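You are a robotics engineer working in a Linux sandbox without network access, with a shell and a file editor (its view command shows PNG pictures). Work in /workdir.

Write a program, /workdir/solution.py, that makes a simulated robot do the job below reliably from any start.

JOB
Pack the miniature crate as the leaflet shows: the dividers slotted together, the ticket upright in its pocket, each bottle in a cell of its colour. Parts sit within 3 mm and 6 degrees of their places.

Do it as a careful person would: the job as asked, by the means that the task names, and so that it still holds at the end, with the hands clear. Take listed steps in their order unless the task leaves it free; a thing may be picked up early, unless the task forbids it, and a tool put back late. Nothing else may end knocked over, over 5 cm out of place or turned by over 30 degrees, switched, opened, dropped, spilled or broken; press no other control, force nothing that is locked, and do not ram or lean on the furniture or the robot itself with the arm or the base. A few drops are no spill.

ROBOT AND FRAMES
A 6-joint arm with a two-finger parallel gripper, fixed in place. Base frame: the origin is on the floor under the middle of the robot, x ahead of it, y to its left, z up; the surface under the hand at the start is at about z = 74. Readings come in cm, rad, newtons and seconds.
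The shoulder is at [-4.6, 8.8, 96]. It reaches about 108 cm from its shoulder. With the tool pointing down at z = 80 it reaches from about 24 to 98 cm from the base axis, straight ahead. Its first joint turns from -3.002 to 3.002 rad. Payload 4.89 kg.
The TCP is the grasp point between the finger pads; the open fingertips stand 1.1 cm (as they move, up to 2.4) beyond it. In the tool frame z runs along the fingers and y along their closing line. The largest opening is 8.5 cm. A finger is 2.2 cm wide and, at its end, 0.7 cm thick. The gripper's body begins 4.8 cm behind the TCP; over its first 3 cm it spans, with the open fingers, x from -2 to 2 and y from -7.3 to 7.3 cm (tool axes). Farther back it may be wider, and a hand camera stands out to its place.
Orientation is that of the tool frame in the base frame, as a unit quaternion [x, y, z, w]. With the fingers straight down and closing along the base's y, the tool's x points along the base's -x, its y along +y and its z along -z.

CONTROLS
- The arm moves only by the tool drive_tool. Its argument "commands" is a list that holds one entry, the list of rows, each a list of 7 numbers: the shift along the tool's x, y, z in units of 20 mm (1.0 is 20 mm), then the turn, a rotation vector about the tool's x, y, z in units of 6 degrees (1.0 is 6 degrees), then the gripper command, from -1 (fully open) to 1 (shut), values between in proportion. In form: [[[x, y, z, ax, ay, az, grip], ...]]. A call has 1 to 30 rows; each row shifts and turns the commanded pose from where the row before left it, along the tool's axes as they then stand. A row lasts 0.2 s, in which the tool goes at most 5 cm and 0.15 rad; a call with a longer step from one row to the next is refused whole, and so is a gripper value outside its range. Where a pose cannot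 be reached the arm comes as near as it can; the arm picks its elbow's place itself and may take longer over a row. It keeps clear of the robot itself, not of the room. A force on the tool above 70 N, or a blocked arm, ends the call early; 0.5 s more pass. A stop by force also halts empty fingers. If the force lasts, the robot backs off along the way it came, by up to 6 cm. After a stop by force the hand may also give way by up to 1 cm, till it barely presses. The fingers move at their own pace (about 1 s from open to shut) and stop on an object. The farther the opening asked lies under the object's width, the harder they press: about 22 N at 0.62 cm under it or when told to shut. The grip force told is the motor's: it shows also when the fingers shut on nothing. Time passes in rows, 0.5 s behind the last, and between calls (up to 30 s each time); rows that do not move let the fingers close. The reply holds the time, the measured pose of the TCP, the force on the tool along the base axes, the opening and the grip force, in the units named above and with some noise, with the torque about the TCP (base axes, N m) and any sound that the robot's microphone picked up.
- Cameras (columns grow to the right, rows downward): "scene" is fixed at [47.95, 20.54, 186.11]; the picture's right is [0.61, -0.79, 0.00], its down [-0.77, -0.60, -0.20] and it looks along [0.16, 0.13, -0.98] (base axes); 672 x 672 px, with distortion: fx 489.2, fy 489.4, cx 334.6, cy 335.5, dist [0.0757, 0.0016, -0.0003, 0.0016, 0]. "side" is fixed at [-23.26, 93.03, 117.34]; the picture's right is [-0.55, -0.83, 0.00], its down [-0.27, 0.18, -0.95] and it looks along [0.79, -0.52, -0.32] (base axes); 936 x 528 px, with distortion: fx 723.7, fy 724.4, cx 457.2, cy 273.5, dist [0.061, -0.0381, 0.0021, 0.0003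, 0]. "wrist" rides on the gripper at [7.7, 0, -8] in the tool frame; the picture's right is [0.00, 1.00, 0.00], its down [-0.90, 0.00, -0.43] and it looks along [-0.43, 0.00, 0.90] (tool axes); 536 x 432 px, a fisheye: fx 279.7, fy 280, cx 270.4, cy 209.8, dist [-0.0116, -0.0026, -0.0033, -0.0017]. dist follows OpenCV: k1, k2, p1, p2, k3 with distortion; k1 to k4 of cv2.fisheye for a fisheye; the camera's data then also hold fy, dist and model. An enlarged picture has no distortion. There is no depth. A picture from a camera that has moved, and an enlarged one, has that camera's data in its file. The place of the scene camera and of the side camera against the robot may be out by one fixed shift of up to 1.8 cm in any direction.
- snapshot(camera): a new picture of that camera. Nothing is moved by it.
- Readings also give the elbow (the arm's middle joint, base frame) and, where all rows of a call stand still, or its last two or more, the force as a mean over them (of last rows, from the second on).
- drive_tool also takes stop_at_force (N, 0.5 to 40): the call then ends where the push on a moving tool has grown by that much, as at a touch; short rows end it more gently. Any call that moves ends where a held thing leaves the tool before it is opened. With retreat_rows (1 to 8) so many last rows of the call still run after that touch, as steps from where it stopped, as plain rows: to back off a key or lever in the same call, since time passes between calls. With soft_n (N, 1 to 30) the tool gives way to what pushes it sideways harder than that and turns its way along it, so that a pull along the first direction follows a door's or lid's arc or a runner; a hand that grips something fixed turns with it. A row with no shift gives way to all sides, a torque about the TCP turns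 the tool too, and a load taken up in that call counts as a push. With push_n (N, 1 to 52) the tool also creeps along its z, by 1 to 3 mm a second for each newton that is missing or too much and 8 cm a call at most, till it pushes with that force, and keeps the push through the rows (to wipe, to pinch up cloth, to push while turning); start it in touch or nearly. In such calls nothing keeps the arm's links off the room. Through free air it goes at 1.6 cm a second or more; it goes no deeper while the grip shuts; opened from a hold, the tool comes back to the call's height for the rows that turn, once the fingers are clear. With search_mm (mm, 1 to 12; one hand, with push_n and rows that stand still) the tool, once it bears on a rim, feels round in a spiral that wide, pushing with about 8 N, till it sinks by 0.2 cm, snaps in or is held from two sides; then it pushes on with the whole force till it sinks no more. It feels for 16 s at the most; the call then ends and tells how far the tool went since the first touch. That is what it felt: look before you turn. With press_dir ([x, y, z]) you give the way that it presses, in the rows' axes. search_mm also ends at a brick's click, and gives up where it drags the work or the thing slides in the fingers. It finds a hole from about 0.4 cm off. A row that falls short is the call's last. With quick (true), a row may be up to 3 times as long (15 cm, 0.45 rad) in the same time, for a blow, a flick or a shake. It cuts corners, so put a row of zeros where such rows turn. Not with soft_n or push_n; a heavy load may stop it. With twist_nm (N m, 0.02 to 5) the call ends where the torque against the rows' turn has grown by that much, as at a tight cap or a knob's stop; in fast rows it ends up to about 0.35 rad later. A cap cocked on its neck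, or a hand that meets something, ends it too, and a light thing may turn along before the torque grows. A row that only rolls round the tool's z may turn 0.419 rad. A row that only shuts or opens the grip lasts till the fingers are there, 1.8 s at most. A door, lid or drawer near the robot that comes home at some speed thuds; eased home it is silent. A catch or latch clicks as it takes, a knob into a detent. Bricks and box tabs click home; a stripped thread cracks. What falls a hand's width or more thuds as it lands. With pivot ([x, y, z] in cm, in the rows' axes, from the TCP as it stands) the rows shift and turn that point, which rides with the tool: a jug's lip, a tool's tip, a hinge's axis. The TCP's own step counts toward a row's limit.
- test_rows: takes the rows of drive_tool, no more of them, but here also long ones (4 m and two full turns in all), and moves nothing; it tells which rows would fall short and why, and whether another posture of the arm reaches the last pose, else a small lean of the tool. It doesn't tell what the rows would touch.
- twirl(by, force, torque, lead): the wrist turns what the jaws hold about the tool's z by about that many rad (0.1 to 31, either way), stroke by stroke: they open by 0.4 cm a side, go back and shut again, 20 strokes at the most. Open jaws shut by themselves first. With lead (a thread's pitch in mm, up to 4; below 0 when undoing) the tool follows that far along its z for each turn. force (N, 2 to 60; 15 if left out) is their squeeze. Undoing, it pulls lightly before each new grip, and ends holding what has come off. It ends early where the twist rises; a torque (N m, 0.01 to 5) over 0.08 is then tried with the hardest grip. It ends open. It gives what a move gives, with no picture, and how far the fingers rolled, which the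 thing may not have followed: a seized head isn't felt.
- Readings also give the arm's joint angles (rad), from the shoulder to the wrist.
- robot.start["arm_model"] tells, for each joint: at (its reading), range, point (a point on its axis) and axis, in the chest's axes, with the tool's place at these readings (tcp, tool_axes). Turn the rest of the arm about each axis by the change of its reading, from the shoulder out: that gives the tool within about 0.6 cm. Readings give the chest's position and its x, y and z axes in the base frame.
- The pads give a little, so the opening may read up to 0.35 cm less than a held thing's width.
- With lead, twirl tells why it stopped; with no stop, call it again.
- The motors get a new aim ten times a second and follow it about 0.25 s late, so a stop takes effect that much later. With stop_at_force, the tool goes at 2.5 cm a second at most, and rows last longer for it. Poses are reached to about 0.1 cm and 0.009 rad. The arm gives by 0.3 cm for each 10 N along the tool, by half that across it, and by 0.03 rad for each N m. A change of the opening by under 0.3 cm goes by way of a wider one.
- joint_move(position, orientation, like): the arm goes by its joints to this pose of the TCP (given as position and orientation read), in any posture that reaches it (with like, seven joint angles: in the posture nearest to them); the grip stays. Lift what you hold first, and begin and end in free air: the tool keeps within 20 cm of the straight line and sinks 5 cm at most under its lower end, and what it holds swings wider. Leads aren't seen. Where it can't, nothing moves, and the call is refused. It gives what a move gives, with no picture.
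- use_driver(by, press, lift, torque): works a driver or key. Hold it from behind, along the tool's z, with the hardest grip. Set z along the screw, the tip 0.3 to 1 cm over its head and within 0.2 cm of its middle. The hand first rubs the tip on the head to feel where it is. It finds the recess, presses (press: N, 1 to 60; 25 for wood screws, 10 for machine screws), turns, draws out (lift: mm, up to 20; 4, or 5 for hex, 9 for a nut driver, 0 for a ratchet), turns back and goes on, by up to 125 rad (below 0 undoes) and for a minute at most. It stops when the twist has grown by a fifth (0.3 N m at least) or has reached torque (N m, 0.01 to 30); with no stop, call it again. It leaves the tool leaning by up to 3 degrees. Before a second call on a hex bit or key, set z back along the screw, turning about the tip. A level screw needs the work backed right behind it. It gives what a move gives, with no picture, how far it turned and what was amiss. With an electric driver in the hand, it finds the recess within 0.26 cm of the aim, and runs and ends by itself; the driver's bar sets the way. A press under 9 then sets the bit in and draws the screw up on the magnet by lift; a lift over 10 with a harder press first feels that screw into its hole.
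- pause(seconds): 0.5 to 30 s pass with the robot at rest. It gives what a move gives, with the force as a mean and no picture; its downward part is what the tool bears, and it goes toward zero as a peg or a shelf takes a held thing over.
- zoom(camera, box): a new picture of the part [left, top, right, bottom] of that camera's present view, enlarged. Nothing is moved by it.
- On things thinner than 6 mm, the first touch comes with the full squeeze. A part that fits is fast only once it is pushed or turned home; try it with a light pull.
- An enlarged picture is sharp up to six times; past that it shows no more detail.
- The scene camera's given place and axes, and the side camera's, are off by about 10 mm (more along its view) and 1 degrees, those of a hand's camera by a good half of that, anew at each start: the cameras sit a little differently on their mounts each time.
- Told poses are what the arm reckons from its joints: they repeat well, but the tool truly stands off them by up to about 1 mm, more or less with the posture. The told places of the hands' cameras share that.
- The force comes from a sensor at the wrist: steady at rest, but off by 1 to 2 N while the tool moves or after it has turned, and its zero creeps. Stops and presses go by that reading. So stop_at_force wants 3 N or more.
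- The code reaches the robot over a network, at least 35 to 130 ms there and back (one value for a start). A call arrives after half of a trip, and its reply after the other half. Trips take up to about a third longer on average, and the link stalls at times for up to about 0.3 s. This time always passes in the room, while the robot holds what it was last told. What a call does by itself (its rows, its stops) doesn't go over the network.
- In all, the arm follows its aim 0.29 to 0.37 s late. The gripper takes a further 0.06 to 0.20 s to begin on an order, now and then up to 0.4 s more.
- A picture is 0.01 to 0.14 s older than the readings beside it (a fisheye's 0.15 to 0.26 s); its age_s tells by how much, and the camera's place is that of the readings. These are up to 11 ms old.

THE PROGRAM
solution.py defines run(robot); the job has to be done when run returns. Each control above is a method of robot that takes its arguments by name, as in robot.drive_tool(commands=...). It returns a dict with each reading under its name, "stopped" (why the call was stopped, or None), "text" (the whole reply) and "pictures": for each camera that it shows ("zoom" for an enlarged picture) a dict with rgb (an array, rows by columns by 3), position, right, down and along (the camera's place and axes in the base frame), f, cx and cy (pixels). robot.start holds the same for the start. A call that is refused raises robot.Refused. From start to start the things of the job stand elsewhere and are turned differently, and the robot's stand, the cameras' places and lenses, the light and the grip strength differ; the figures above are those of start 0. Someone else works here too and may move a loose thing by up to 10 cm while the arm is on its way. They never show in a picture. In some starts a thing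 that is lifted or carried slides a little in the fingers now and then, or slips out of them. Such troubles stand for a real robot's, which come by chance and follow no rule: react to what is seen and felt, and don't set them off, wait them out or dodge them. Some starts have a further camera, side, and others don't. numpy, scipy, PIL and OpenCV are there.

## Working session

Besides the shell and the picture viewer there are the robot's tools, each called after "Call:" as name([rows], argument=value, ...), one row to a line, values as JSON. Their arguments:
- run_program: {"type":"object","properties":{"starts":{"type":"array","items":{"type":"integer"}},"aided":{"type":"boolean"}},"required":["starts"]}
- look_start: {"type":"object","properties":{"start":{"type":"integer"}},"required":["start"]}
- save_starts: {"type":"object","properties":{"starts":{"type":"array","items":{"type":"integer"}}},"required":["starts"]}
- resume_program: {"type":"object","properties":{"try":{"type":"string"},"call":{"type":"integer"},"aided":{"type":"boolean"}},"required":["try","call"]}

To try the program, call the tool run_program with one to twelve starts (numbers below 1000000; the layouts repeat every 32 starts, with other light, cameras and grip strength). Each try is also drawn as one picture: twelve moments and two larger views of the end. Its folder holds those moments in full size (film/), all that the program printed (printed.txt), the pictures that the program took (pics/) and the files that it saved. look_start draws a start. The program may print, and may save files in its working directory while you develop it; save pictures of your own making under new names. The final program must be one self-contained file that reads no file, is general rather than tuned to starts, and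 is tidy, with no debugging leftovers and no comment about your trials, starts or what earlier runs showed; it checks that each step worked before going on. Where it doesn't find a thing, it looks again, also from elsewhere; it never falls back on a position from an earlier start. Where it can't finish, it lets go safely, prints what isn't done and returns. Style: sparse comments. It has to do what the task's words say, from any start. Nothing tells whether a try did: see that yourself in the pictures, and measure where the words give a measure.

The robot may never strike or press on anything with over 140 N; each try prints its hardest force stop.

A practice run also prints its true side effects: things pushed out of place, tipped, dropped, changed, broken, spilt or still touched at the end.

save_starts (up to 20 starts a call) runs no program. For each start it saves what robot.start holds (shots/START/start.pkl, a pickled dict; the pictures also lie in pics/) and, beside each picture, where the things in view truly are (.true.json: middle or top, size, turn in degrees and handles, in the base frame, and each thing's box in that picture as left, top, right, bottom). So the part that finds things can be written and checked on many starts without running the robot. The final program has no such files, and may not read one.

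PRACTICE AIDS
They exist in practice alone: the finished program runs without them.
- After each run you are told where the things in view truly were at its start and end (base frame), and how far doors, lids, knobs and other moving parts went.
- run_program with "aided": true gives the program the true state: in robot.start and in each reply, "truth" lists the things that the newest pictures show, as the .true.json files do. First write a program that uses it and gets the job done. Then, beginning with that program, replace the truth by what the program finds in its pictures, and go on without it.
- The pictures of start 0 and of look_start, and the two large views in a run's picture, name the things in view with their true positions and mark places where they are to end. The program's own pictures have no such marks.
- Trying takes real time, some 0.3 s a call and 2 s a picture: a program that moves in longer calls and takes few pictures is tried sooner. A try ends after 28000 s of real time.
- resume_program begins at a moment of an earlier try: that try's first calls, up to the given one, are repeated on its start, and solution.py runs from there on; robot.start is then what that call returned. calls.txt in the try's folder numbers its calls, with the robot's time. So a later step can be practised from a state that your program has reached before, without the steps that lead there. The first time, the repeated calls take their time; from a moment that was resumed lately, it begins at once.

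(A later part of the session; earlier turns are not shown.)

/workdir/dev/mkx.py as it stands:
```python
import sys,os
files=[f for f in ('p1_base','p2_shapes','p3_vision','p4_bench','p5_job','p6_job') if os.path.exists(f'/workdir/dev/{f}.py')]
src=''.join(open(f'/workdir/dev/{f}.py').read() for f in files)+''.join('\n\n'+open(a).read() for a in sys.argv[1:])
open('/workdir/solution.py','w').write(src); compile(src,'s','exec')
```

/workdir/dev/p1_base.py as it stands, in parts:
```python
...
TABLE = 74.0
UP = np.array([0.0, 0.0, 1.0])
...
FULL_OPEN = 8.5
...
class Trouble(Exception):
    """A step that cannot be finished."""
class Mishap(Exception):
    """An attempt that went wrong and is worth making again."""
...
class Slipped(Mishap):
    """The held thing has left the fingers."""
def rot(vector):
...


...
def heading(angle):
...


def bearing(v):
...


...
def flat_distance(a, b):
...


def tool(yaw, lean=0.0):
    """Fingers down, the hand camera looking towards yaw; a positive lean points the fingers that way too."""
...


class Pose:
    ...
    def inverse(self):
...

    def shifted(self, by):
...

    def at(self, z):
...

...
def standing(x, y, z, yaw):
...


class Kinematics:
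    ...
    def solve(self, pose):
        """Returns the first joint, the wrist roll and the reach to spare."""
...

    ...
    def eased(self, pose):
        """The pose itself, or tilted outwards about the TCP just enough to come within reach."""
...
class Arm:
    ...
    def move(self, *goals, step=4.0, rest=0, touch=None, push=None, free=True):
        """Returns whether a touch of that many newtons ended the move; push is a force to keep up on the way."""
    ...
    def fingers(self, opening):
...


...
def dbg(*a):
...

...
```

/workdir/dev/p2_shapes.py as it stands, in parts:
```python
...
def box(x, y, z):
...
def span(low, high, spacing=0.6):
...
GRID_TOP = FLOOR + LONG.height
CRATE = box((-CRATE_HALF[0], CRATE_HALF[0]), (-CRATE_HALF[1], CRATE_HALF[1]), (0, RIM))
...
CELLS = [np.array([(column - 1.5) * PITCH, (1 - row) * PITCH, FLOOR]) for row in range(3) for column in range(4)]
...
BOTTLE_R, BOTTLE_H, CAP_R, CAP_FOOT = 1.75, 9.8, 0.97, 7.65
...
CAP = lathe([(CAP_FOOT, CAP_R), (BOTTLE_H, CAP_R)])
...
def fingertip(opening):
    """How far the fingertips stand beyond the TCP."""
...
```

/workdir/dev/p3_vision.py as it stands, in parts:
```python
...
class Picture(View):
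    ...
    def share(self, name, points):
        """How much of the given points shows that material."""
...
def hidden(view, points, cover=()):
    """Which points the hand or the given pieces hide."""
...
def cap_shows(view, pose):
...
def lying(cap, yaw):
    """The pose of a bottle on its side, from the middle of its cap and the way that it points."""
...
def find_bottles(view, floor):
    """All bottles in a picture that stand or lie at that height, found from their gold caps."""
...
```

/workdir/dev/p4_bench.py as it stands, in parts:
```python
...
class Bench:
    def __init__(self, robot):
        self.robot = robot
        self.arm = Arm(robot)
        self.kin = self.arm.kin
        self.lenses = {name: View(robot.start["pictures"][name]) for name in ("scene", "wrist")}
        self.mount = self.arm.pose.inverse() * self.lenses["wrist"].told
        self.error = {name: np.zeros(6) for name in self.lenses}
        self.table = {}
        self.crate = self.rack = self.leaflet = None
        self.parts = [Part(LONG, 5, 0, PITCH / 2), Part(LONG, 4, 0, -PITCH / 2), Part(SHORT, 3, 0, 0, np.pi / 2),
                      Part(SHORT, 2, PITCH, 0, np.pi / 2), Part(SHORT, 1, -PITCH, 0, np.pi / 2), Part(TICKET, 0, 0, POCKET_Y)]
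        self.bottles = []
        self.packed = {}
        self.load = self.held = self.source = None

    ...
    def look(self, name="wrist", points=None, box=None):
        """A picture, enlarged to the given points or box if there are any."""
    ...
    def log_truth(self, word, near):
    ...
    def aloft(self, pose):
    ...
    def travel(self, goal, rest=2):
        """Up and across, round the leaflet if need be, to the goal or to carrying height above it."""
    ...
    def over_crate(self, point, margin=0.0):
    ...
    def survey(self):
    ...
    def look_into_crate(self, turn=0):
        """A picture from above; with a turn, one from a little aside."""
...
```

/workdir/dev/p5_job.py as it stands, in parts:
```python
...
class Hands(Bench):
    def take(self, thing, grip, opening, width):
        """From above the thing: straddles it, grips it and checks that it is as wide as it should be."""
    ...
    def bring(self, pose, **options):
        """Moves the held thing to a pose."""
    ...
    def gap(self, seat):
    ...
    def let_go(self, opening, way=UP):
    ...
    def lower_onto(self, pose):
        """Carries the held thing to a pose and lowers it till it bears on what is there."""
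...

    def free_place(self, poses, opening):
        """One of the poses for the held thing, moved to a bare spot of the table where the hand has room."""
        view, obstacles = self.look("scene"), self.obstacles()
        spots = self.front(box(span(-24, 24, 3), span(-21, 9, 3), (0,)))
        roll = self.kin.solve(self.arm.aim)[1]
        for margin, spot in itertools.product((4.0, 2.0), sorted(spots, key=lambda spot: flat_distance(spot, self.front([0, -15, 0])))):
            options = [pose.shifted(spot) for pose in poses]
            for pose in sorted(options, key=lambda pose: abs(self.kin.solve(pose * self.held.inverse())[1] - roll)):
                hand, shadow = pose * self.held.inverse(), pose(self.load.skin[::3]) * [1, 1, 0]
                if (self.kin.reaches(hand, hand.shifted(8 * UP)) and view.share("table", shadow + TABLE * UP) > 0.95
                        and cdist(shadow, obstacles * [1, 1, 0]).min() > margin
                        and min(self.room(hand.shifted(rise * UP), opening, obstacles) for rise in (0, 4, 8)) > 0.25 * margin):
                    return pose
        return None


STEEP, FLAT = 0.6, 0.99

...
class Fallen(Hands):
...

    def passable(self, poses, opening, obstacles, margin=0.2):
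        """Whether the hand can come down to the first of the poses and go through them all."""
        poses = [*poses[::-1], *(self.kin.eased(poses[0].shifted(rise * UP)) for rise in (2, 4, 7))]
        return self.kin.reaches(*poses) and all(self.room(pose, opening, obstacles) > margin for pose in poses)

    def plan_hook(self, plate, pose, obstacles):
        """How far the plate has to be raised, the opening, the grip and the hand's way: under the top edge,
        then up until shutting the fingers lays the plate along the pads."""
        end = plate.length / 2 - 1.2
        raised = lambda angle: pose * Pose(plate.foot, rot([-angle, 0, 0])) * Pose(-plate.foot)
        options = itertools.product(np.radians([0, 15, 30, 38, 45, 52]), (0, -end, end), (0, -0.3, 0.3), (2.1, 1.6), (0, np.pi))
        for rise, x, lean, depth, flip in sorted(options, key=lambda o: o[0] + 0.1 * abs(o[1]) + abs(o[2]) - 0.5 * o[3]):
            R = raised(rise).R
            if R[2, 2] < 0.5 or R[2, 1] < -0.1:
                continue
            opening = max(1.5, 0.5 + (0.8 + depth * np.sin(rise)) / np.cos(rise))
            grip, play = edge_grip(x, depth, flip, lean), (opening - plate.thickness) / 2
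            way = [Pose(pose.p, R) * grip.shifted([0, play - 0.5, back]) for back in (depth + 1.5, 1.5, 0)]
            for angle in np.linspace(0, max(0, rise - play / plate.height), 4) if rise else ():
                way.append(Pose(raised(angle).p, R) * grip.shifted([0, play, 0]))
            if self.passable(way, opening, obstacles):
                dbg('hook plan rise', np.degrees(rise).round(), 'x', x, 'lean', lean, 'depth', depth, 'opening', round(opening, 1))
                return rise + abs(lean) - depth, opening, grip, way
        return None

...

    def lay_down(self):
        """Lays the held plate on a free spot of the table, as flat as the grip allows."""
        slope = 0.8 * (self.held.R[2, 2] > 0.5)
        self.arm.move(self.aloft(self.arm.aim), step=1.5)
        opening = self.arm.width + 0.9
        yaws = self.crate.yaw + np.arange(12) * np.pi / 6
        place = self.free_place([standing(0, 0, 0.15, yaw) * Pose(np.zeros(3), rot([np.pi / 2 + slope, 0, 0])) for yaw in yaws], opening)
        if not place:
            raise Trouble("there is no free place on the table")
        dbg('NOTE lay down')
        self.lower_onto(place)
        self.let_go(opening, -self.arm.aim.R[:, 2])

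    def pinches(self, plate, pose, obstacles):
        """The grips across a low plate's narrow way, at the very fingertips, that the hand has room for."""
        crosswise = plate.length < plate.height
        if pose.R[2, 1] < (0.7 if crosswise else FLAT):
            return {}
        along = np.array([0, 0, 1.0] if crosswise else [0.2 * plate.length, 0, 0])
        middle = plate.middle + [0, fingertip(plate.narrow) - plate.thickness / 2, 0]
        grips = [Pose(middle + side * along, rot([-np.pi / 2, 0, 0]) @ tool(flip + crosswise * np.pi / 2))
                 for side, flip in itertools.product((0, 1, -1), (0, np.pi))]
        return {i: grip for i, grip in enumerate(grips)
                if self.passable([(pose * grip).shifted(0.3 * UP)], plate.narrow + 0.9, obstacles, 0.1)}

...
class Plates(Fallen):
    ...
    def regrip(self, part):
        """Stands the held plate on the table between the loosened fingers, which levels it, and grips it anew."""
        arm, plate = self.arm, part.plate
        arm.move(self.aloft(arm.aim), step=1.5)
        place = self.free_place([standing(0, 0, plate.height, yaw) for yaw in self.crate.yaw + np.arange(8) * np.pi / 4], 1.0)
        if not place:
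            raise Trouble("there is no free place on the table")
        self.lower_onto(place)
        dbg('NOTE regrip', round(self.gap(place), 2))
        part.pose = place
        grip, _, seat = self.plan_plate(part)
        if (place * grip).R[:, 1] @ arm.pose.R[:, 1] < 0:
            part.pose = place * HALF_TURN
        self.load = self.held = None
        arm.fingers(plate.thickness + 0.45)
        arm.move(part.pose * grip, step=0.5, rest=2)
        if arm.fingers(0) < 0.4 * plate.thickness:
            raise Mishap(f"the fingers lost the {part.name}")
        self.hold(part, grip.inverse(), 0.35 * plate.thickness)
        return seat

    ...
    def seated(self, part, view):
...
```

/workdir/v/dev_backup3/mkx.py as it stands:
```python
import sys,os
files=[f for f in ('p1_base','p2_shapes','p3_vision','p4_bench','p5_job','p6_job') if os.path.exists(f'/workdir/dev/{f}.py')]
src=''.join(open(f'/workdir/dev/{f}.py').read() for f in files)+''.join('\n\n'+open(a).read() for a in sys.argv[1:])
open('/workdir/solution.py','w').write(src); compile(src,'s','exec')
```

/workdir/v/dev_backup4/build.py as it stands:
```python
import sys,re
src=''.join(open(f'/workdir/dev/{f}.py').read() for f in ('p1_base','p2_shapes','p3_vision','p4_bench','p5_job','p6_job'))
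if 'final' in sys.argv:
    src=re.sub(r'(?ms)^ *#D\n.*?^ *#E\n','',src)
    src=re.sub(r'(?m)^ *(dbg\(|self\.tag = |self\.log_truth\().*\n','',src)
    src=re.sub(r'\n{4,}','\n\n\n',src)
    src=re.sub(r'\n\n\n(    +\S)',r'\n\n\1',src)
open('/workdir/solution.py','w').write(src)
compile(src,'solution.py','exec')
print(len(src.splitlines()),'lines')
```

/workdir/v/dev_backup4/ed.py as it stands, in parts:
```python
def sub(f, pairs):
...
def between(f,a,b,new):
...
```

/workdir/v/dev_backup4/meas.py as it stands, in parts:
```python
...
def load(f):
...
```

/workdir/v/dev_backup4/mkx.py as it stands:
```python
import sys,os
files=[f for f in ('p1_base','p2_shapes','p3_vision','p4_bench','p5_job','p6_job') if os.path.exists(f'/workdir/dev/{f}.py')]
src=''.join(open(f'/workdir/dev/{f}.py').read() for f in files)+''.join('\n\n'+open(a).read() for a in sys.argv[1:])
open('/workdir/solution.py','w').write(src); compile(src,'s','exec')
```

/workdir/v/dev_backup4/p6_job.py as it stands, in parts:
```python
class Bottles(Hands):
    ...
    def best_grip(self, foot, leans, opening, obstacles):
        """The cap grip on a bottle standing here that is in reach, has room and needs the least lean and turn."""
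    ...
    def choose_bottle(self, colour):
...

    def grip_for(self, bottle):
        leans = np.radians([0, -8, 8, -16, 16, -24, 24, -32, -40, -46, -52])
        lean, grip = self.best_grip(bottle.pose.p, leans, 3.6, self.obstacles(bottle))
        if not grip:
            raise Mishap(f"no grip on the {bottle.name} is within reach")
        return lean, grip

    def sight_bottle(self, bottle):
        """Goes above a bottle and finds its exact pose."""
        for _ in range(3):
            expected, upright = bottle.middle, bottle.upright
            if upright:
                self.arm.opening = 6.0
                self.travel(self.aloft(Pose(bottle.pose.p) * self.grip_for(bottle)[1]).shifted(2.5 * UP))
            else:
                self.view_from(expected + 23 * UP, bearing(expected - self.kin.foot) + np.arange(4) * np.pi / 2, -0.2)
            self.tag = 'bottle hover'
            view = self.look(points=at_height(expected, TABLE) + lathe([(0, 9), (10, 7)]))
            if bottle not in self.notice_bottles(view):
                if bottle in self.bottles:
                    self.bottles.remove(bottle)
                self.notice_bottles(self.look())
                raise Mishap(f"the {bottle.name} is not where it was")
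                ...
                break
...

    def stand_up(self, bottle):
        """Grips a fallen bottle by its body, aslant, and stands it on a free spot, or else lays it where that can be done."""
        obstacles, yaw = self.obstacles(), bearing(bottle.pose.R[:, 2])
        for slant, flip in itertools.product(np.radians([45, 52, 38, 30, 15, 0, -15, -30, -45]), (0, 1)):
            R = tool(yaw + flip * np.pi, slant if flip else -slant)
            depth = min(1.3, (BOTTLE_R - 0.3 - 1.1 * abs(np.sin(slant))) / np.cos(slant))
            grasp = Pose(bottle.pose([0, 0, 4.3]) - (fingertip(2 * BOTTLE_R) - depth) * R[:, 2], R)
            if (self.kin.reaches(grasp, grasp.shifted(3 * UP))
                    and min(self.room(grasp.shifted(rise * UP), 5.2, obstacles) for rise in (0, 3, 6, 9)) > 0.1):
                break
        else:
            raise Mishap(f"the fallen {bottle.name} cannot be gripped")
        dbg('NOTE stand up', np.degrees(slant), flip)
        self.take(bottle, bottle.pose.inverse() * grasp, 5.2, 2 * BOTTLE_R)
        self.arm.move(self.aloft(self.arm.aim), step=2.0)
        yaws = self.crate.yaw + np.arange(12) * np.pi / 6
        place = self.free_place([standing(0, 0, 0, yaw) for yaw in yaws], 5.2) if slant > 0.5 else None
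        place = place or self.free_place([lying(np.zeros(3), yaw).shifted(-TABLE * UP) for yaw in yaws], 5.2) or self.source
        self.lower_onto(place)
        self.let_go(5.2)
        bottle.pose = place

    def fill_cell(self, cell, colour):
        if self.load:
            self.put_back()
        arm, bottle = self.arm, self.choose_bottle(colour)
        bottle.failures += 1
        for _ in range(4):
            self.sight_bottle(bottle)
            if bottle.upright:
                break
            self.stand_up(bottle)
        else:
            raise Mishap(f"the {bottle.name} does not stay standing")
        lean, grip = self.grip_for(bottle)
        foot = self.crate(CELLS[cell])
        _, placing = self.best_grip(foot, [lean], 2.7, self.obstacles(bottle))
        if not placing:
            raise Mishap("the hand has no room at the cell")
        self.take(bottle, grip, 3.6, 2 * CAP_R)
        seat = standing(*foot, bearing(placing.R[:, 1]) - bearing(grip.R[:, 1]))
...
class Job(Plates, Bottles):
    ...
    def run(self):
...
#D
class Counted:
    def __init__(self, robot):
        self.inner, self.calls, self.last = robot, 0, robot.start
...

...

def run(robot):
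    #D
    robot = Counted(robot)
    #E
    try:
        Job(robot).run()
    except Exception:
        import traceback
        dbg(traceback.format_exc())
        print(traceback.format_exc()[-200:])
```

```bash
cd /workdir/dev; python3 - <<'E'
from ed import *
between('p6_job.py','    def grip_for(self','    def sight_bottle(','''    def grip_for(self, bottle, opening=3.6):
        leans = np.radians([0, -8, 8, -16, 16, -24, 24, -32, -40, -46, -52])
        lean, grip = self.best_grip(bottle.pose.p, leans, opening, self.obstacles(bottle))
        if not grip:
            raise Mishap(f"no grip on the {bottle.name} is within reach")
        return lean, grip

''')
between('p6_job.py','    def stand_up(self','#D\nclass Counted','''    def stand_up(self, bottle):
        """Grips a fallen bottle by its body, aslant, and stands it on a free spot, or else lays it where that can be done."""
        obstacles, yaw = self.obstacles(bottle), bearing(bottle.pose.R[:, 2])
        for opening, slant, flip in itertools.product((5.2, 4.3), np.radians([45, 52, 38, 30, 15, 0, -15, -30, -45]), (0, 1)):
            R = tool(yaw + flip * np.pi, slant if flip else -slant)
            depth = min(1.3, (BOTTLE_R - 0.3 - 1.1 * abs(np.sin(slant))) / np.cos(slant))
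            grasp = Pose(bottle.pose([0, 0, 4.3]) - (fingertip(2 * BOTTLE_R) - depth) * R[:, 2], R)
            if self.passable([grasp], opening, obstacles, 0.1):
                break
        else:
            raise Mishap(f"the fallen {bottle.name} cannot be gripped")
        dbg('NOTE stand up', np.degrees(slant), flip, opening)
        self.take(bottle, bottle.pose.inverse() * grasp, opening, 2 * BOTTLE_R)
        yaws = self.crate.yaw + np.arange(12) * np.pi / 6
        upright = [standing(0, 0, 0, yaw) for yaw in yaws if slant > 0.5]
        self.set_down(upright, [lying(BOTTLE_R * UP, yaw) for yaw in yaws])

    def clear_crate(self, bottle):
        """Looks for a dropped bottle on and in the crate and, if it is there, takes it to the table."""
        self.tag = 'stray'
        view = self.look_into_crate()
        caps = [packed.pose(CAP) for packed in self.packed.values()]
        on_top = [found.pose for found in find_bottles(view, TABLE + GRID_TOP) if not found.upright and found.colour == bottle.colour
                  and self.over_crate(found.middle) and not hidden(view, found.pose([[0, 0, CAP_FOOT + 1]]), caps)[0]]
        empty = [Pose(self.crate(foot)) for cell, foot in enumerate(CELLS) if cell not in self.packed]
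        inside = [pose for pose in empty if cap_shows(view, pose)]
        dbg('NOTE strays', len(on_top), len(inside))
        if on_top:
            bottle.pose = on_top[0]
            self.stand_up(bottle)
        elif inside:
            bottle.pose = inside[0]
            self.take(bottle, self.grip_for(bottle, 2.7)[1], 2.7, 2 * CAP_R)
            self.set_down([standing(0, 0, 0, yaw) for yaw in np.arange(12) * np.pi / 6])

    def lower_into_cell(self, seat):
        """Tells whether the held bottle went in."""
        self.travel(seat * self.held.inverse(), rest=0)
        for offset in ((0, 0), (0.3, 0), (-0.3, 0), (0, 0.3), (0, -0.3)):
            aim = seat.shifted(self.crate.R[:, :2] @ offset)
            self.bring(aim.shifted((GRID_TOP + 1.6) * UP), step=1.5, rest=2)
            if not self.bring(aim.shifted(4.6 * UP), step=0.25, touch=5):
                self.bring(aim.shifted(-0.15 * UP), step=0.45, touch=6)
            dbg('gap', self.gap(seat))
            if self.gap(seat) < 2.0:
                return True
        return False

    def upright_bottle(self, colour):
        """A bottle of that colour, seen standing just now."""
        if self.load:
            self.put_back()
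        if self.dropped:
            self.clear_crate(self.dropped)
            self.dropped = None
            self.survey()
        bottle = self.choose_bottle(colour)
        bottle.failures += 1
        for _ in range(4):
            self.sight_bottle(bottle)
            if bottle.upright:
                return bottle
            self.stand_up(bottle)
        raise Mishap(f"the {bottle.name} does not stay standing")

    def fill_cell(self, cell, colour):
        arm, bottle = self.arm, self.upright_bottle(colour)
        lean, grip = self.grip_for(bottle)
        foot = self.crate(CELLS[cell])
        _, placing = self.best_grip(foot, [lean], 2.7, self.obstacles(bottle))
        if not placing:
            raise Mishap("the hand has no room at the cell")
        self.take(bottle, grip, 3.6, 2 * CAP_R)
        if not self.lower_into_cell(standing(*foot, bearing(placing.R[:, 1]) - bearing(grip.R[:, 1]))):
            raise Mishap(f"the {bottle.name} does not enter its cell")
        self.dropped = bottle
        self.let_go(2.7)
        bottle.pose = Pose(foot)
        arm.opening = 6.0
        arm.move(self.kin.eased(arm.aim.shifted(3 * UP)), rest=2)
        self.tag = 'bottle placed'
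        if not (cap_shows(self.look(points=self.crate(CRATE * [1.1, 1.2, 1.8])), bottle.pose)
                or any(cap_shows(self.look_into_crate(turn), bottle.pose) for turn in (0, 1))):
            raise Mishap(f"the {bottle.name} is not in its cell")
        self.log_truth(bottle.colour, bottle.middle)
        self.dropped = None
        self.bottles.remove(bottle)
        self.packed[cell] = bottle


class Job(Plates, Bottles):
    def insist(self, step, *things):
        """Makes attempts at a step until one ends without a mishap."""
        for attempt in range(10):
            try:
                if attempt:
                    self.arm.move(self.aloft(self.arm.aim), step=1.5)
                return step(*things)
            except Mishap as mishap:
                print(f"Trying again: {mishap}.")
                dbg('MISHAP', mishap, 'call', self.robot.calls)
                if isinstance(mishap, Slipped):
                    self.note_drop()
        raise Trouble("too many attempts went wrong")

    def audit(self):
        """Looks the crate over and strikes off what is not in its place any more."""
        self.tag = 'audit'
        views, ticket = [self.look_into_crate(turn) for turn in (0, 1, 2)], self.parts[-1]
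        self.packed = {cell: bottle for cell, bottle in self.packed.items() if any(cap_shows(view, bottle.pose) for view in views)}
        if not any(self.seated(ticket, view) for view in views):
            ticket.place = "loose"

    def undone(self):
        names = [f"the {part.name}" for part in self.parts if part.place != "crate"]
        return names + [f"the bottle in row {cell // 4 + 1}, place {cell % 4 + 1}" for cell in range(12) if cell not in self.packed]

    def pack(self):
        self.insist(self.locate_crate)
        plan = self.insist(self.read_plan)
        self.insist(self.locate_rack)
        self.insist(self.survey)
        for _ in range(2):
            for part in self.parts:
                if part.place != "crate":
                    self.insist(self.fit_plate, part)
            for cell, colour in enumerate(plan):
                if cell not in self.packed:
                    self.insist(self.fill_cell, cell, colour)
            self.insist(self.audit)
            if not self.undone():
                return

    def withdraw(self):
        """Puts down whatever is still held and takes the hand up and away."""
        if self.load:
            self.put_back()
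        self.arm.move(self.aloft(self.arm.aim), step=1.5)
        self.arm.opening = FULL_OPEN
        self.travel(self.home)


''')
between('p6_job.py','def run(robot)',None,'''def run(robot):
    #D
    robot = Counted(robot)
    #E
    job = Job(robot)
    for step in (job.pack, lambda: job.insist(job.withdraw)):
        try:
            step()
        except Exception as problem:
            print(f"Stopped: {problem}.")
            #D
            import traceback
            dbg(traceback.format_exc())
            #E
    print(f"Not in place: {', '.join(job.undone())}." if job.undone() else "The crate is packed.")
''')
sub('p4_bench.py',[("self.load = self.held = self.source = None","self.load = self.held = self.source = self.dropped = None"),
("        self.kin = self.arm.kin\n","        self.kin, self.home = self.arm.kin, self.arm.pose\n")])
between('p5_job.py','    def free_place(self','STEEP, FLAT','''    def free_place(self, opening, *choices):
        """A pose for the held thing, from the first choice of poses that fits a bare spot of the table with room for the hand."""
        self.arm.move(self.aloft(self.arm.aim), step=1.5)
        view, obstacles = self.look("scene"), self.obstacles()
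        spots = sorted(self.front(box(span(-24, 24, 3), span(-21, 9, 3), (0,))), key=lambda spot: flat_distance(spot, self.front([0, -15, 0])))
        roll = self.kin.solve(self.arm.aim)[1]
        for poses, margin, spot in itertools.product(choices, (4.0, 2.0), spots):
            options = [pose.shifted(spot) for pose in poses]
            for pose in sorted(options, key=lambda pose: abs(self.kin.solve(pose * self.held.inverse())[1] - roll)):
                hand, shadow = pose * self.held.inverse(), pose(self.load.skin[::3]) * [1, 1, 0]
                if (view.share("table", shadow + TABLE * UP) > 0.95 and cdist(shadow, obstacles * [1, 1, 0]).min() > margin
                        and self.passable([hand], opening, obstacles, 0.25 * margin)):
                    return pose
        raise Trouble("there is no free place on the table")

    def set_down(self, *choices):
        thing, opening = self.load, self.arm.width + 1.4
        place = self.free_place(opening, *choices)
        self.lower_onto(place)
        self.let_go(opening, -self.arm.aim.R[:, 2])
        thing.pose = place

    def put_back(self):
        thing = self.load
        self.lower_onto(self.source)
        self.let_go(self.arm.width + 0.9)
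        thing.pose = self.source

    def note_drop(self):
        if isinstance(self.load, Part):
            self.load.pose = (self.arm.pose * self.held).at(TABLE + 6)
        else:
            self.dropped = self.load
        self.load = self.held = None


''')
s=open('p5_job.py').read()
i=s.index('    def passable(self'); j=s.index('    def plan_hook(')
pas=s[i:j]; s=s[:i]+s[j:]
s=s.replace('    def free_place(self',pas+'    def free_place(self',1)
open('p5_job.py','w').write(s)
between('p5_job.py','    def lay_down(self','    def pinches(self','''    def lay_down(self):
        """Lays the held plate on the table, as flat as the grip allows."""
        dbg('NOTE lay down')
        tilted = Pose(np.zeros(3), rot([np.pi / 2 + 0.8 * (self.held.R[2, 2] > 0.5), 0, 0]))
        self.set_down([standing(0, 0, 0.15, yaw) * tilted for yaw in self.crate.yaw + np.arange(12) * np.pi / 6])

''')
sub('p5_job.py',[("""        arm.move(self.aloft(arm.aim), step=1.5)
        place = self.free_place([standing(0, 0, plate.height, yaw) for yaw in self.crate.yaw + np.arange(8) * np.pi / 4], 1.0)
        if not place:
            raise Trouble("there is no free place on the table")
""","""        place = self.free_place(1.0, [standing(0, 0, plate.height, yaw) for yaw in self.crate.yaw + np.arange(8) * np.pi / 4])
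""")])
E
sed -n 1,85p p5_job.py | grep -n "def "; python3 build.py
```

```text
6:    def take(self, thing, grip, opening, width):
21:    def hold(self, thing, held, least_width):
25:    def bring(self, pose, **options):
29:    def gap(self, seat):
32:    def let_go(self, opening, way=UP):
38:    def lower_onto(self, pose):
44:    def passable(self, poses, opening, obstacles, margin=0.2):
49:    def free_place(self, opening, *choices):
64:    def set_down(self, *choices):
71:    def put_back(self):
77:    def note_drop(self):
1862 lines
```

```bash
cd /workdir/dev; cat > x_inject.py <<'E'
SALT = 0
PLATES, BOTTLES = 1, 2
class Job(Job):
    def __init__(self, robot):
        super().__init__(robot)
        self.rng = rng = np.random.default_rng(int(robot.start['position'][0] * 100) % 9973 + 10000 * SALT)
        self.todo = {self.parts[i]: (0 if rng.random() < 0.7 else rng.random(), 0) for i in rng.choice(6, PLATES, replace=False)}
        self.todo.update({int(c): (rng.choice([0, rng.random(), 0.93, 1.0]), rng.choice([0, 0.35, 0.35])) for c in rng.choice(12, BOTTLES, replace=False)})

    def inject(self, key, seat):
        if key in self.todo:
            f, tilt = self.todo.pop(key)
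            a, b = self.aloft(self.arm.aim), self.aloft(seat * self.held.inverse())
            if f:
                path = self.arm.path([b], 1.0, a)
                self.travel(path[int(f * (len(path) - 1))])
            else:
                self.arm.move(a, step=3)
            if tilt:
                self.arm.move(self.kin.eased(Pose(self.arm.aim.p, rot(tilt * heading(self.rng.random() * 6.3)) @ self.arm.aim.R)), rest=1)
            print('INJECT', self.load.name, round(f, 2), tilt, 'call', self.robot.calls)
            dbg('NOTE INJECT', self.load.name, round(f, 2), tilt, 'call', self.robot.calls)
            self.arm.fingers(self.arm.width + 0.8)
            raise Slipped('injected')

    def check_held_plate(self, seat, slack):
        self.inject(self.load, seat)
        super().check_held_plate(seat, slack)

    def lower_into_cell(self, seat):
        self.inject(len(self.packed), seat)
        return super().lower_into_cell(seat)
E
python3 mkx.py x_inject.py
```

```text
(no output)
```

Call:
run_program(starts=[2,6,10,14], aided=true)

```text
start 2: the program ran to its end; ended at 755 s after 413 calls; force stops 0; side effects: none; picture: runs/021_start2/film.png
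truly, at the start (base frame, cm): long divider middle [33.7, 87.7, 77.6], turned -62.0 degrees; long divider middle [37.3, 89.6, 77.6], turned -62.0 degrees; short divider middle [23.1, 82.1, 77.6], turned -62.0 degrees; short divider middle [26.7, 84.0, 77.6], turned -62.0 degrees; short divider middle [30.2, 85.9, 77.6], turned -62.0 degrees; batch ticket middle [19.7, 80.3, 77.9], turned -62.0 degrees; round red miniature middle [51.3, 28.7, 78.9], turned 7.0 degrees; round blue miniature middle [63.4, 66.9, 78.9], turned 99.0 degrees; round white miniature middle [48.8, 75.2, 78.9], turned 33.0 degrees; round red miniature middle [52.5, 43.5, 78.9], turned 115.0 degrees; round blue miniature middle [39.8, 48.8, 78.9], turned -105.0 degrees; round white miniature middle [77.4, 48.2, 78.9], turned 4.0 degrees; round red miniature middle [64.1, 28.9, 78.9], turned -10.0 degrees; round blue miniature middle [54.4, 58.7, 78.9], turned -86.0 degrees; round white miniature middle [70.4, 52.6, 78.9], turned 62.0 degrees; round red miniature middle [64.7, 57.4, 78.9], turned 124.0 degrees
truly, at the end (base frame, cm): long divider middle [39.3, 64.7, 77.4], turned -45.0 degrees; long divider middle [42.2, 67.5, 77.4], turned -45.0 degrees; short divider middle [37.9, 69.0, 77.4], turned -135.0 degrees; short divider middle [43.6, 63.2, 77.4], turned -135.0 degrees; short divider middle [40.7, 66.1, 77.4], turned -135.0 degrees; batch ticket middle [35.9, 61.2, 78.7], turned -46.0 degrees; round red miniature middle [42.1, 64.7, 79.3], turned 37.0 degrees; round blue miniature middle [39.1, 61.7, 79.3], turned 65.0 degrees; round white miniature middle [45.1, 67.5, 79.3], turned 34.0 degrees; round red miniature middle [39.3, 73.4, 79.3], turned 145.0 degrees; round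 blue miniature middle [36.4, 70.4, 79.3], turned -45.0 degrees; round white miniature middle [42.2, 58.9, 79.3], turned -27.0 degrees; round red miniature middle [36.5, 64.7, 79.3], turned -10.0 degrees; round blue miniature middle [42.1, 70.5, 79.3], turned -71.0 degrees; round white miniature middle [39.4, 67.7, 79.3], turned 77.0 degrees; round red miniature middle [47.8, 64.7, 79.3], turned 139.0 degrees
INJECT short divider 0 0 call 158
Trying again: injected.
INJECT blue bottle 0.0 0.0 call 324
Trying again: injected.
INJECT white bottle 0.12 0.0 call 387
Trying again: injected.
The crate is packed.

start 6: the program ran to its end; ended at 746 s after 355 calls; force stops 0; side effects: none; picture: runs/021_start6/film.png
truly, at the start (base frame, cm): long divider middle [38.2, 80.1, 77.6], turned -27.0 degrees; long divider middle [40.0, 83.7, 77.6], turned -27.0 degrees; short divider middle [32.8, 69.4, 77.6], turned -27.0 degrees; short divider middle [34.6, 72.9, 77.6], turned -27.0 degrees; short divider middle [36.4, 76.5, 77.6], turned -27.0 degrees; batch ticket middle [31.1, 65.9, 77.9], turned -27.0 degrees; round red miniature middle [83.7, 45.9, 78.9], turned -117.0 degrees; round blue miniature middle [76.1, 35.0, 78.9], turned -1.0 degrees; round white miniature middle [80.6, 40.0, 78.9], turned -13.0 degrees; round red miniature middle [71.6, 54.9, 78.9], turned 11.0 degrees; round blue miniature middle [44.6, 40.2, 78.9], turned -161.0 degrees; round white miniature middle [71.1, 25.3, 78.9], turned -67.0 degrees; round red miniature middle [68.4, 31.2, 78.9], turned -133.0 degrees; round blue miniature middle [67.0, 49.6, 78.9], turned -93.0 degrees; round white miniature middle [53.5, 37.8, 78.9], turned 125.0 degrees; round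 red miniature middle [46.8, 33.4, 78.9], turned 73.0 degrees
truly, at the end (base frame, cm): long divider middle [49.9, 54.1, 77.4], turned -45.0 degrees; long divider middle [52.8, 57.0, 77.4], turned -45.0 degrees; short divider middle [48.4, 58.4, 77.4], turned 45.0 degrees; short divider middle [54.2, 52.7, 77.4], turned -135.0 degrees; short divider middle [51.3, 55.5, 77.4], turned -135.0 degrees; batch ticket middle [29.6, 58.3, 74.1], turned -117.0 degrees; round red miniature middle [83.7, 45.9, 78.9], turned -117.0 degrees; round blue miniature middle [76.1, 35.0, 78.9], turned -1.0 degrees; round white miniature middle [80.6, 40.0, 78.9], turned -13.0 degrees; round red miniature middle [71.6, 54.9, 78.9], turned 11.0 degrees; round blue miniature middle [44.6, 40.2, 78.9], turned -161.0 degrees; round white miniature middle [71.1, 25.3, 78.9], turned -67.0 degrees; round red miniature middle [68.4, 31.2, 78.9], turned -133.0 degrees; round blue miniature middle [67.0, 49.6, 78.9], turned -93.0 degrees; round white miniature middle [53.5, 37.8, 78.9], turned 125.0 degrees; round red miniature middle [46.8, 33.4, 78.9], turned 73.0 degrees
INJECT ticket 0.53 0 call 194
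Trying again: injected.
Trying again: the fingers missed the fallen ticket.
Trying again: the fingers missed the fallen ticket.
Trying again: the fingers missed the fallen ticket.
Trying again: the fingers missed the fallen ticket.
Trying again: the fingers missed the fallen ticket.
Trying again: the fingers missed the fallen ticket.
Trying again: the fingers missed the fallen ticket.
Trying again: the fingers missed the fallen ticket.
Trying again: the fingers missed the fallen ticket.
Stopped: too many attempts went wrong.
Not in place: the ticket, the bottle in row 1, place 1, the bottle in row 1, place 2, the bottle in row 1, place 3, the bottle in row 1, place 4, the bottle in row 2, place 1, the bottle in row 2, place 2, the bottle in row 2, place 3, the bottle in row 2, place 4, the bottle in row 3, place 1, the bottle in row 3, place 2, the bottle in row 3, place 3, the bottle in row 3, place 4.

start 10: the program ran to its end; ended at 673 s after 397 calls; force stops 0; side effects: none; picture: runs/021_start10/film.png
truly, at the start (base frame, cm): long divider middle [38.9, 79.6, 77.6], turned -40.0 degrees; long divider middle [41.5, 82.6, 77.6], turned -40.0 degrees; short divider middle [31.1, 70.4, 77.6], turned -40.0 degrees; short divider middle [33.7, 73.5, 77.6], turned -40.0 degrees; short divider middle [36.3, 76.5, 77.6], turned -40.0 degrees; batch ticket middle [28.6, 67.5, 77.9], turned -40.0 degrees; round red miniature middle [87.9, 30.2, 78.9], turned 49.0 degrees; round blue miniature middle [84.4, 39.8, 78.9], turned 54.0 degrees; round white miniature middle [68.5, 44.4, 78.9], turned 26.0 degrees; round red miniature middle [42.6, 47.5, 78.9], turned 73.0 degrees; round blue miniature middle [71.7, 49.4, 78.9], turned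 142.0 degrees; round white miniature middle [78.7, 42.6, 78.9], turned 7.0 degrees; round red miniature middle [69.9, 35.3, 78.9], turned 115.0 degrees; round blue miniature middle [80.4, 21.6, 78.9], turned -12.0 degrees; round white miniature middle [71.0, 59.5, 78.9], turned -176.0 degrees; round red miniature middle [62.2, 66.0, 78.9], turned 88.0 degrees
truly, at the end (base frame, cm): long divider middle [49.9, 54.0, 77.4], turned -45.0 degrees; long divider middle [52.8, 56.9, 77.4], turned -45.0 degrees; short divider middle [48.4, 58.4, 77.4], turned -135.0 degrees; short divider middle [54.2, 52.6, 77.4], turned -135.0 degrees; short divider middle [51.3, 55.5, 77.4], turned -135.0 degrees; batch ticket middle [46.4, 50.6, 78.7], turned -45.0 degrees; round red miniature middle [87.9, 30.2, 78.9], turned 49.0 degrees; round blue miniature middle [55.6, 51.2, 79.3], turned 69.0 degrees; round white miniature middle [49.9, 56.9, 79.3], turned 56.0 degrees; round red miniature middle [49.9, 62.7, 79.3], turned 73.0 degrees; round blue miniature middle [47.0, 59.8, 79.3], turned 112.0 degrees; round white miniature middle [45.4, 55.6, 82.3], turned 25.0 degrees; round red miniature middle [52.8, 54.0, 79.3], turned 142.0 degrees; round blue miniature middle [80.4, 21.6, 78.9], turned -12.0 degrees; round white miniature middle [55.7, 56.9, 79.3], turned -176.0 degrees; round red miniature middle [58.5, 54.1, 79.3], turned 88.0 degrees
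INJECT long divider 0 0 call 68
Trying again: injected.
INJECT white bottle 0.31 0.35 call 277
Trying again: injected.
INJECT white bottle 1.0 0.35 call 367
Trying again: injected.
Trying again: the fallen white bottle cannot be gripped.
Trying again: the fallen white bottle cannot be gripped.
Trying again: the fallen white bottle cannot be gripped.
Trying again: the fallen white bottle cannot be gripped.
Trying again: the fallen white bottle cannot be gripped.
Trying again: the fallen white bottle cannot be gripped.
Trying again: the fallen white bottle cannot be gripped.
Trying again: the fallen white bottle cannot be gripped.
Trying again: the fallen white bottle cannot be gripped.
Stopped: too many attempts went wrong.
Not in place: the bottle in row 3, place 1, the bottle in row 3, place 2, the bottle in row 3, place 3, the bottle in row 3, place 4.

start 14: the program ran to its end; ended at 562 s after 335 calls; force stops 0; side effects: none; picture: runs/021_start14/film.png
truly, at the start (base frame, cm): long divider middle [32.1, 83.6, 77.6], turned -42.0 degrees; long divider middle [34.8, 86.6, 77.6], turned -42.0 degrees; short divider middle [24.1, 74.7, 77.6], turned -42.0 degrees; short divider middle [26.8, 77.7, 77.6], turned -42.0 degrees; short divider middle [29.5, 80.6, 77.6], turned -42.0 degrees; batch ticket middle [21.5, 71.8, 77.9], turned -42.0 degrees; round red miniature middle [73.4, 56.1, 78.9], turned 127.0 degrees; round blue miniature middle [61.6, 34.5, 78.9], turned -175.0 degrees; round white miniature middle [58.5, 54.8, 78.9], turned 119.0 degrees; round red miniature middle [41.9, 55.7, 78.9], turned 72.0 degrees; round blue miniature middle [30.4, 54.8, 78.9], turned -159.0 degrees; round white miniature middle [64.7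, 51.2, 78.9], turned 74.0 degrees; round red miniature middle [78.8, 47.3, 78.9], turned -103.0 degrees; round blue miniature middle [75.9, 38.7, 78.9], turned 25.0 degrees; round white miniature middle [81.8, 58.9, 78.9], turned -87.0 degrees; round red miniature middle [64.8, 64.3, 78.9], turned -23.0 degrees
truly, at the end (base frame, cm): long divider middle [46.3, 64.7, 77.4], turned -46.0 degrees; long divider middle [49.2, 67.6, 77.4], turned -46.0 degrees; short divider middle [44.9, 69.1, 77.4], turned -135.0 degrees; short divider middle [50.6, 63.2, 77.4], turned -136.0 degrees; short divider middle [47.8, 66.1, 77.4], turned -136.0 degrees; batch ticket middle [42.8, 61.2, 78.7], turned -46.0 degrees; round red miniature middle [73.4, 56.1, 78.9], turned 127.0 degrees; round blue miniature middle [61.6, 34.5, 78.9], turned -175.0 degrees; round white miniature middle [65.5, 56.5, 75.8], turned -57.0 degrees; round red miniature middle [55.0, 64.7, 79.3], turned 72.0 degrees; round blue miniature middle [26.6, 45.5, 75.8], turned 157.0 degrees; round white miniature middle [52.1, 67.5, 79.3], turned 89.0 degrees; round red miniature middle [78.8, 47.3, 78.9], turned -103.0 degrees; round blue miniature middle [75.9, 38.7, 78.9], turned 25.0 degrees; round white miniature middle [81.8, 58.9, 78.9], turned -87.0 degrees; round red miniature middle [46.3, 73.4, 79.3], turned -8.0 degrees
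INJECT short divider 0 0 call 108
Trying again: injected.
INJECT blue bottle 0.0 0.35 call 261
Trying again: injected.
INJECT white bottle 0.42 0.35 call 286
Trying again: injected.
Stopped: there is no free place on the table.
Not in place: the bottle in row 2, place 1, the bottle in row 2, place 2, the bottle in row 2, place 3, the bottle in row 2, place 4, the bottle in row 3, place 1, the bottle in row 3, place 2, the bottle in row 3, place 3, the bottle in row 3, place 4.
```

```bash
cd /workdir/runs; echo == 6; grep -n "" 021_start6/log.txt | sed -n '/NOTE INJECT/,$p' | grep -v "route\|bottles seen\|rack refit\|hook plan\|pic " | cut -c1-200 | grep -v "w 8.[45]" | head -28; echo == 14;  grep -n "" 021_start14/log.txt | sed -n '/NOTE INJECT blue/,$p' | grep "NOTE\|MISHAP\|fit\|fingers\|Error\|Trouble\|seen" | cut -c1-160 | tail -22; echo == 10; grep "^NOTE\|^MISHAP" 021_start10/log.txt | head -24
```

```text
== 6
364:NOTE INJECT ticket 0.53 0 call 194
365:fingers 0.9600000000000001 -> 0.99 0.1 F [-0.4  0.2  0.2 -3.  -6.   1. ] t 321.4  
366:MISHAP injected call 195
367:move [40.65 56.41 93.63] miss [-0.01 -0.02 -0.02] [0.001 0.002 0.001] F [-0.4  0.1  0.2 -1.  -4.   1. ] w 0.99 0.2 t 322.4   
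386:find_plate 17.9 [30.54, 59.98, 74.25, 1.11, -0.03, 1.59] [ 0.   -0.17 -0.06 -0.03 -0.   -0.03] 0.92 306
387:ways ['0.01 1.04', '-0.01 -0.16']
388:NOTE found ticket [  2.  -15.2   0.1] slope -1.0 roll -0.0
389:    truth batch ticket [30.5, 60.1, 74.1] off [0.01 0.09 0.02] yaw -117.0 tilt 90
391:NOTE shove on_face True [-1.1 -2.2  0. ]
394:move [30.49 60.01 78.95] miss [-0.04  0.01  0.02] [ 0.001 -0.002 -0.003] F [ 0.1  0.2  0.1  1.  -2.   5. ] w 0.0 29.5 t 350.8    HELD batch ticket [0.   0.1  4.87] tilt 90 z [74.0, 74.2]
395:move [30.49 60.01 75.85] miss [-0.05  0.03  0.72] [ 0.001 -0.002 -0.003] F [ 0.   0.2  0.5  1.  -3.  -2. ] w 0.0 26.6 t 353.9 stopped in row 13: the force on the tool changed by as much as was ask
396:move [29.36 57.78 76.57] miss [-0.03 -0.01 -0.02] [-0.    -0.002 -0.003] F [ 0.7  2.   4.3  1.  -1.  -5. ] w 0.0 26.7 t 356.5    HELD batch ticket [-0.05  0.73  2.45] tilt 90 z [74.0, 74.2]
397:move [29.33 57.77 80.55] miss [-0.02 -0.04 -0.12] [-0.001  0.006  0.008] F [ 0.   0.1 -0.7 -2.  -1.  -2. ] w 0.0 29.5 t 358.4    HELD batch ticket [-0.07  0.77  6.33] tilt 90 z [74.0, 74.2]
416:find_plate 19.8 [29.72, 58.37, 74.12, 1.11, -0.0, 1.55] [-0.01 -0.06 -0.03  0.02 -0.   -0.01] 0.97 326
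417:ways ['0.00 0.85', '-0.00 -0.15']
418:NOTE found ticket [  2.1 -17.    0.1] slope -0.0 roll 0.0
419:    truth batch ticket [29.7, 58.4, 74.1] off [0.01 0.02 0.05] yaw -117.0 tilt 90
441:NOTE pinch; ledge [ 29.8 -12.2   6.5] [7.4 0.  6.5]
444:move [29.69 58.38 77.11] miss [-0.03 -0.04 -0.  ] [ 0.004 -0.002  0.   ] F [ 0.1  0.3 -0.1 -1.   0.  -3. ] w 6.53 0.1 t 390.2   
445:move [29.69 58.38 75.31] miss [-0.03 -0.04  0.49] [-0.002 -0.001  0.002] F [-0.3 -0.5  1.3  3.   0.   0. ] w 6.53 0.0 t 393.4 stopped in row 12: the force on the tool changed by as much as was ask
446:move [29.69 58.37 75.95] miss [-0.01 -0.03 -0.06] [-0.    -0.002  0.002] F [-0.3  0.  -0.2  1.  -5.   0. ] w 6.53 0.0 t 394.5   
447:fingers 4.8999999999999995 -> 4.96 0.8 F [-0.6 -0.8  4.8  1.   2.   0. ] t 396.1  
448:fingers 6.5 -> 6.53 0.1 F [ 0.  -0.1 -0.2 -1.  -1.   1. ] t 398.0  
449:MISHAP the fingers missed the fallen ticket call 225
450:move [29.69 58.37 87.06] miss [-0.01 -0.06 -0.04] [-0.002 -0.001  0.002] F [-0.3 -0.4 -0.4  3.  -6.  -1. ] w 6.53 0.1 t 400.8   
469:find_plate 19.6 [29.68, 58.35, 74.14, 1.1, -0.02, 1.55] [ 0.   -0.09 -0.01  0.02  0.   -0.02] 0.95 322
470:ways ['0.00 0.89', '-0.00 -0.15']
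471:NOTE found ticket [  2.1 -17.    0.1] slope -0.0 roll 0.0
== 14
528:NOTE INJECT white bottle 0.42 0.35 call 286
529:fingers 2.6799999999999997 -> 2.71 0.0 F [ -0.9   0.7  -0.5 -10.    0.    4. ] t 458.8  heard: thud
530:MISHAP injected call 287
535:crate refit [ 0.026  0.005  0.     0.     0.    -0.   ] 0.81 131
536:NOTE strays 0 0
538:bottles seen 9 known 11 packed 2
542:bottles seen 2 known 11 packed 2
546:bottles seen 1 known 11 packed 2
547:fit 0.99 [ 0.03 -0.03  0.    0.    0.    0.  ] 0.65 moved [0.  0.1 0. ]
551:fingers 0 -> 1.88 25.2 F [ 0.  -0.6 -0.2 12.  -4.   0. ] t 473.2   HELD round white miniature [0.04 0.03 5.16] tilt 0 z [74.0, 83.8]
558:fingers 2.7 -> 2.71 0.1 F [ 0.5 -0.6  0.8  8.   9.   1. ] t 486.6  
566:bottles seen 1 known 10 packed 3
567:fit 0.81 [ 0.09 -0.09  0.    0.    0.    0.  ] 0.83 moved [-0.2  0.1  0. ]
571:fingers 0 -> 1.96 25.8 F [-0.4 -0.6  0.4  7.  -6.   0. ] t 496.9   HELD round red miniature [-0.11  0.05  5.2 ] tilt 0 z [74.0, 83.8]
578:fingers 2.7 -> 2.76 0.0 F [-0.4 -0.1  0.8  2.  -6.   0. ] t 510.6  
586:bottles seen 1 known 9 packed 4
587:fit 0.54 [ 0.   -1.06  0.09 -0.11  0.    0.  ] 0.52 moved [-0.5  0.5  0. ]
589:NOTE stand up 29.999999999999996 0 5.2
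595:fingers 0 -> 3.48 25.3 F [ 0.3  0.1  0.2  3.  10.   5. ] t 532.2   HELD round blue miniature [-0.38  0.08  1.12] tilt 90 z [73.3, 78.2]
619:    raise Trouble("there is no free place on the table")
620:<run_path>.Trouble: there is no free place on the table
626:fingers 4.38 -> 4.37 0.1 F [-0.  -1.  -0.5 15.  -2.   2. ] t 554.0  
== 10
NOTE INJECT long divider 0 0 call 68
MISHAP injected call 69
NOTE found long divider [-0.1  6.   3.6] slope 90.0 roll 0.0
NOTE INJECT white bottle 0.31 0.35 call 277
MISHAP injected call 278
NOTE strays 0 0
NOTE INJECT white bottle 1.0 0.35 call 367
MISHAP injected call 368
NOTE strays 1 1
MISHAP the fallen white bottle cannot be gripped call 371
NOTE strays 1 1
MISHAP the fallen white bottle cannot be gripped call 374
NOTE strays 1 1
MISHAP the fallen white bottle cannot be gripped call 377
NOTE strays 1 1
MISHAP the fallen white bottle cannot be gripped call 380
NOTE strays 1 1
MISHAP the fallen white bottle cannot be gripped call 383
NOTE strays 1 1
MISHAP the fallen white bottle cannot be gripped call 386
NOTE strays 1 1
MISHAP the fallen white bottle cannot be gripped call 389
NOTE strays 1 1
MISHAP the fallen white bottle cannot be gripped call 392
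```

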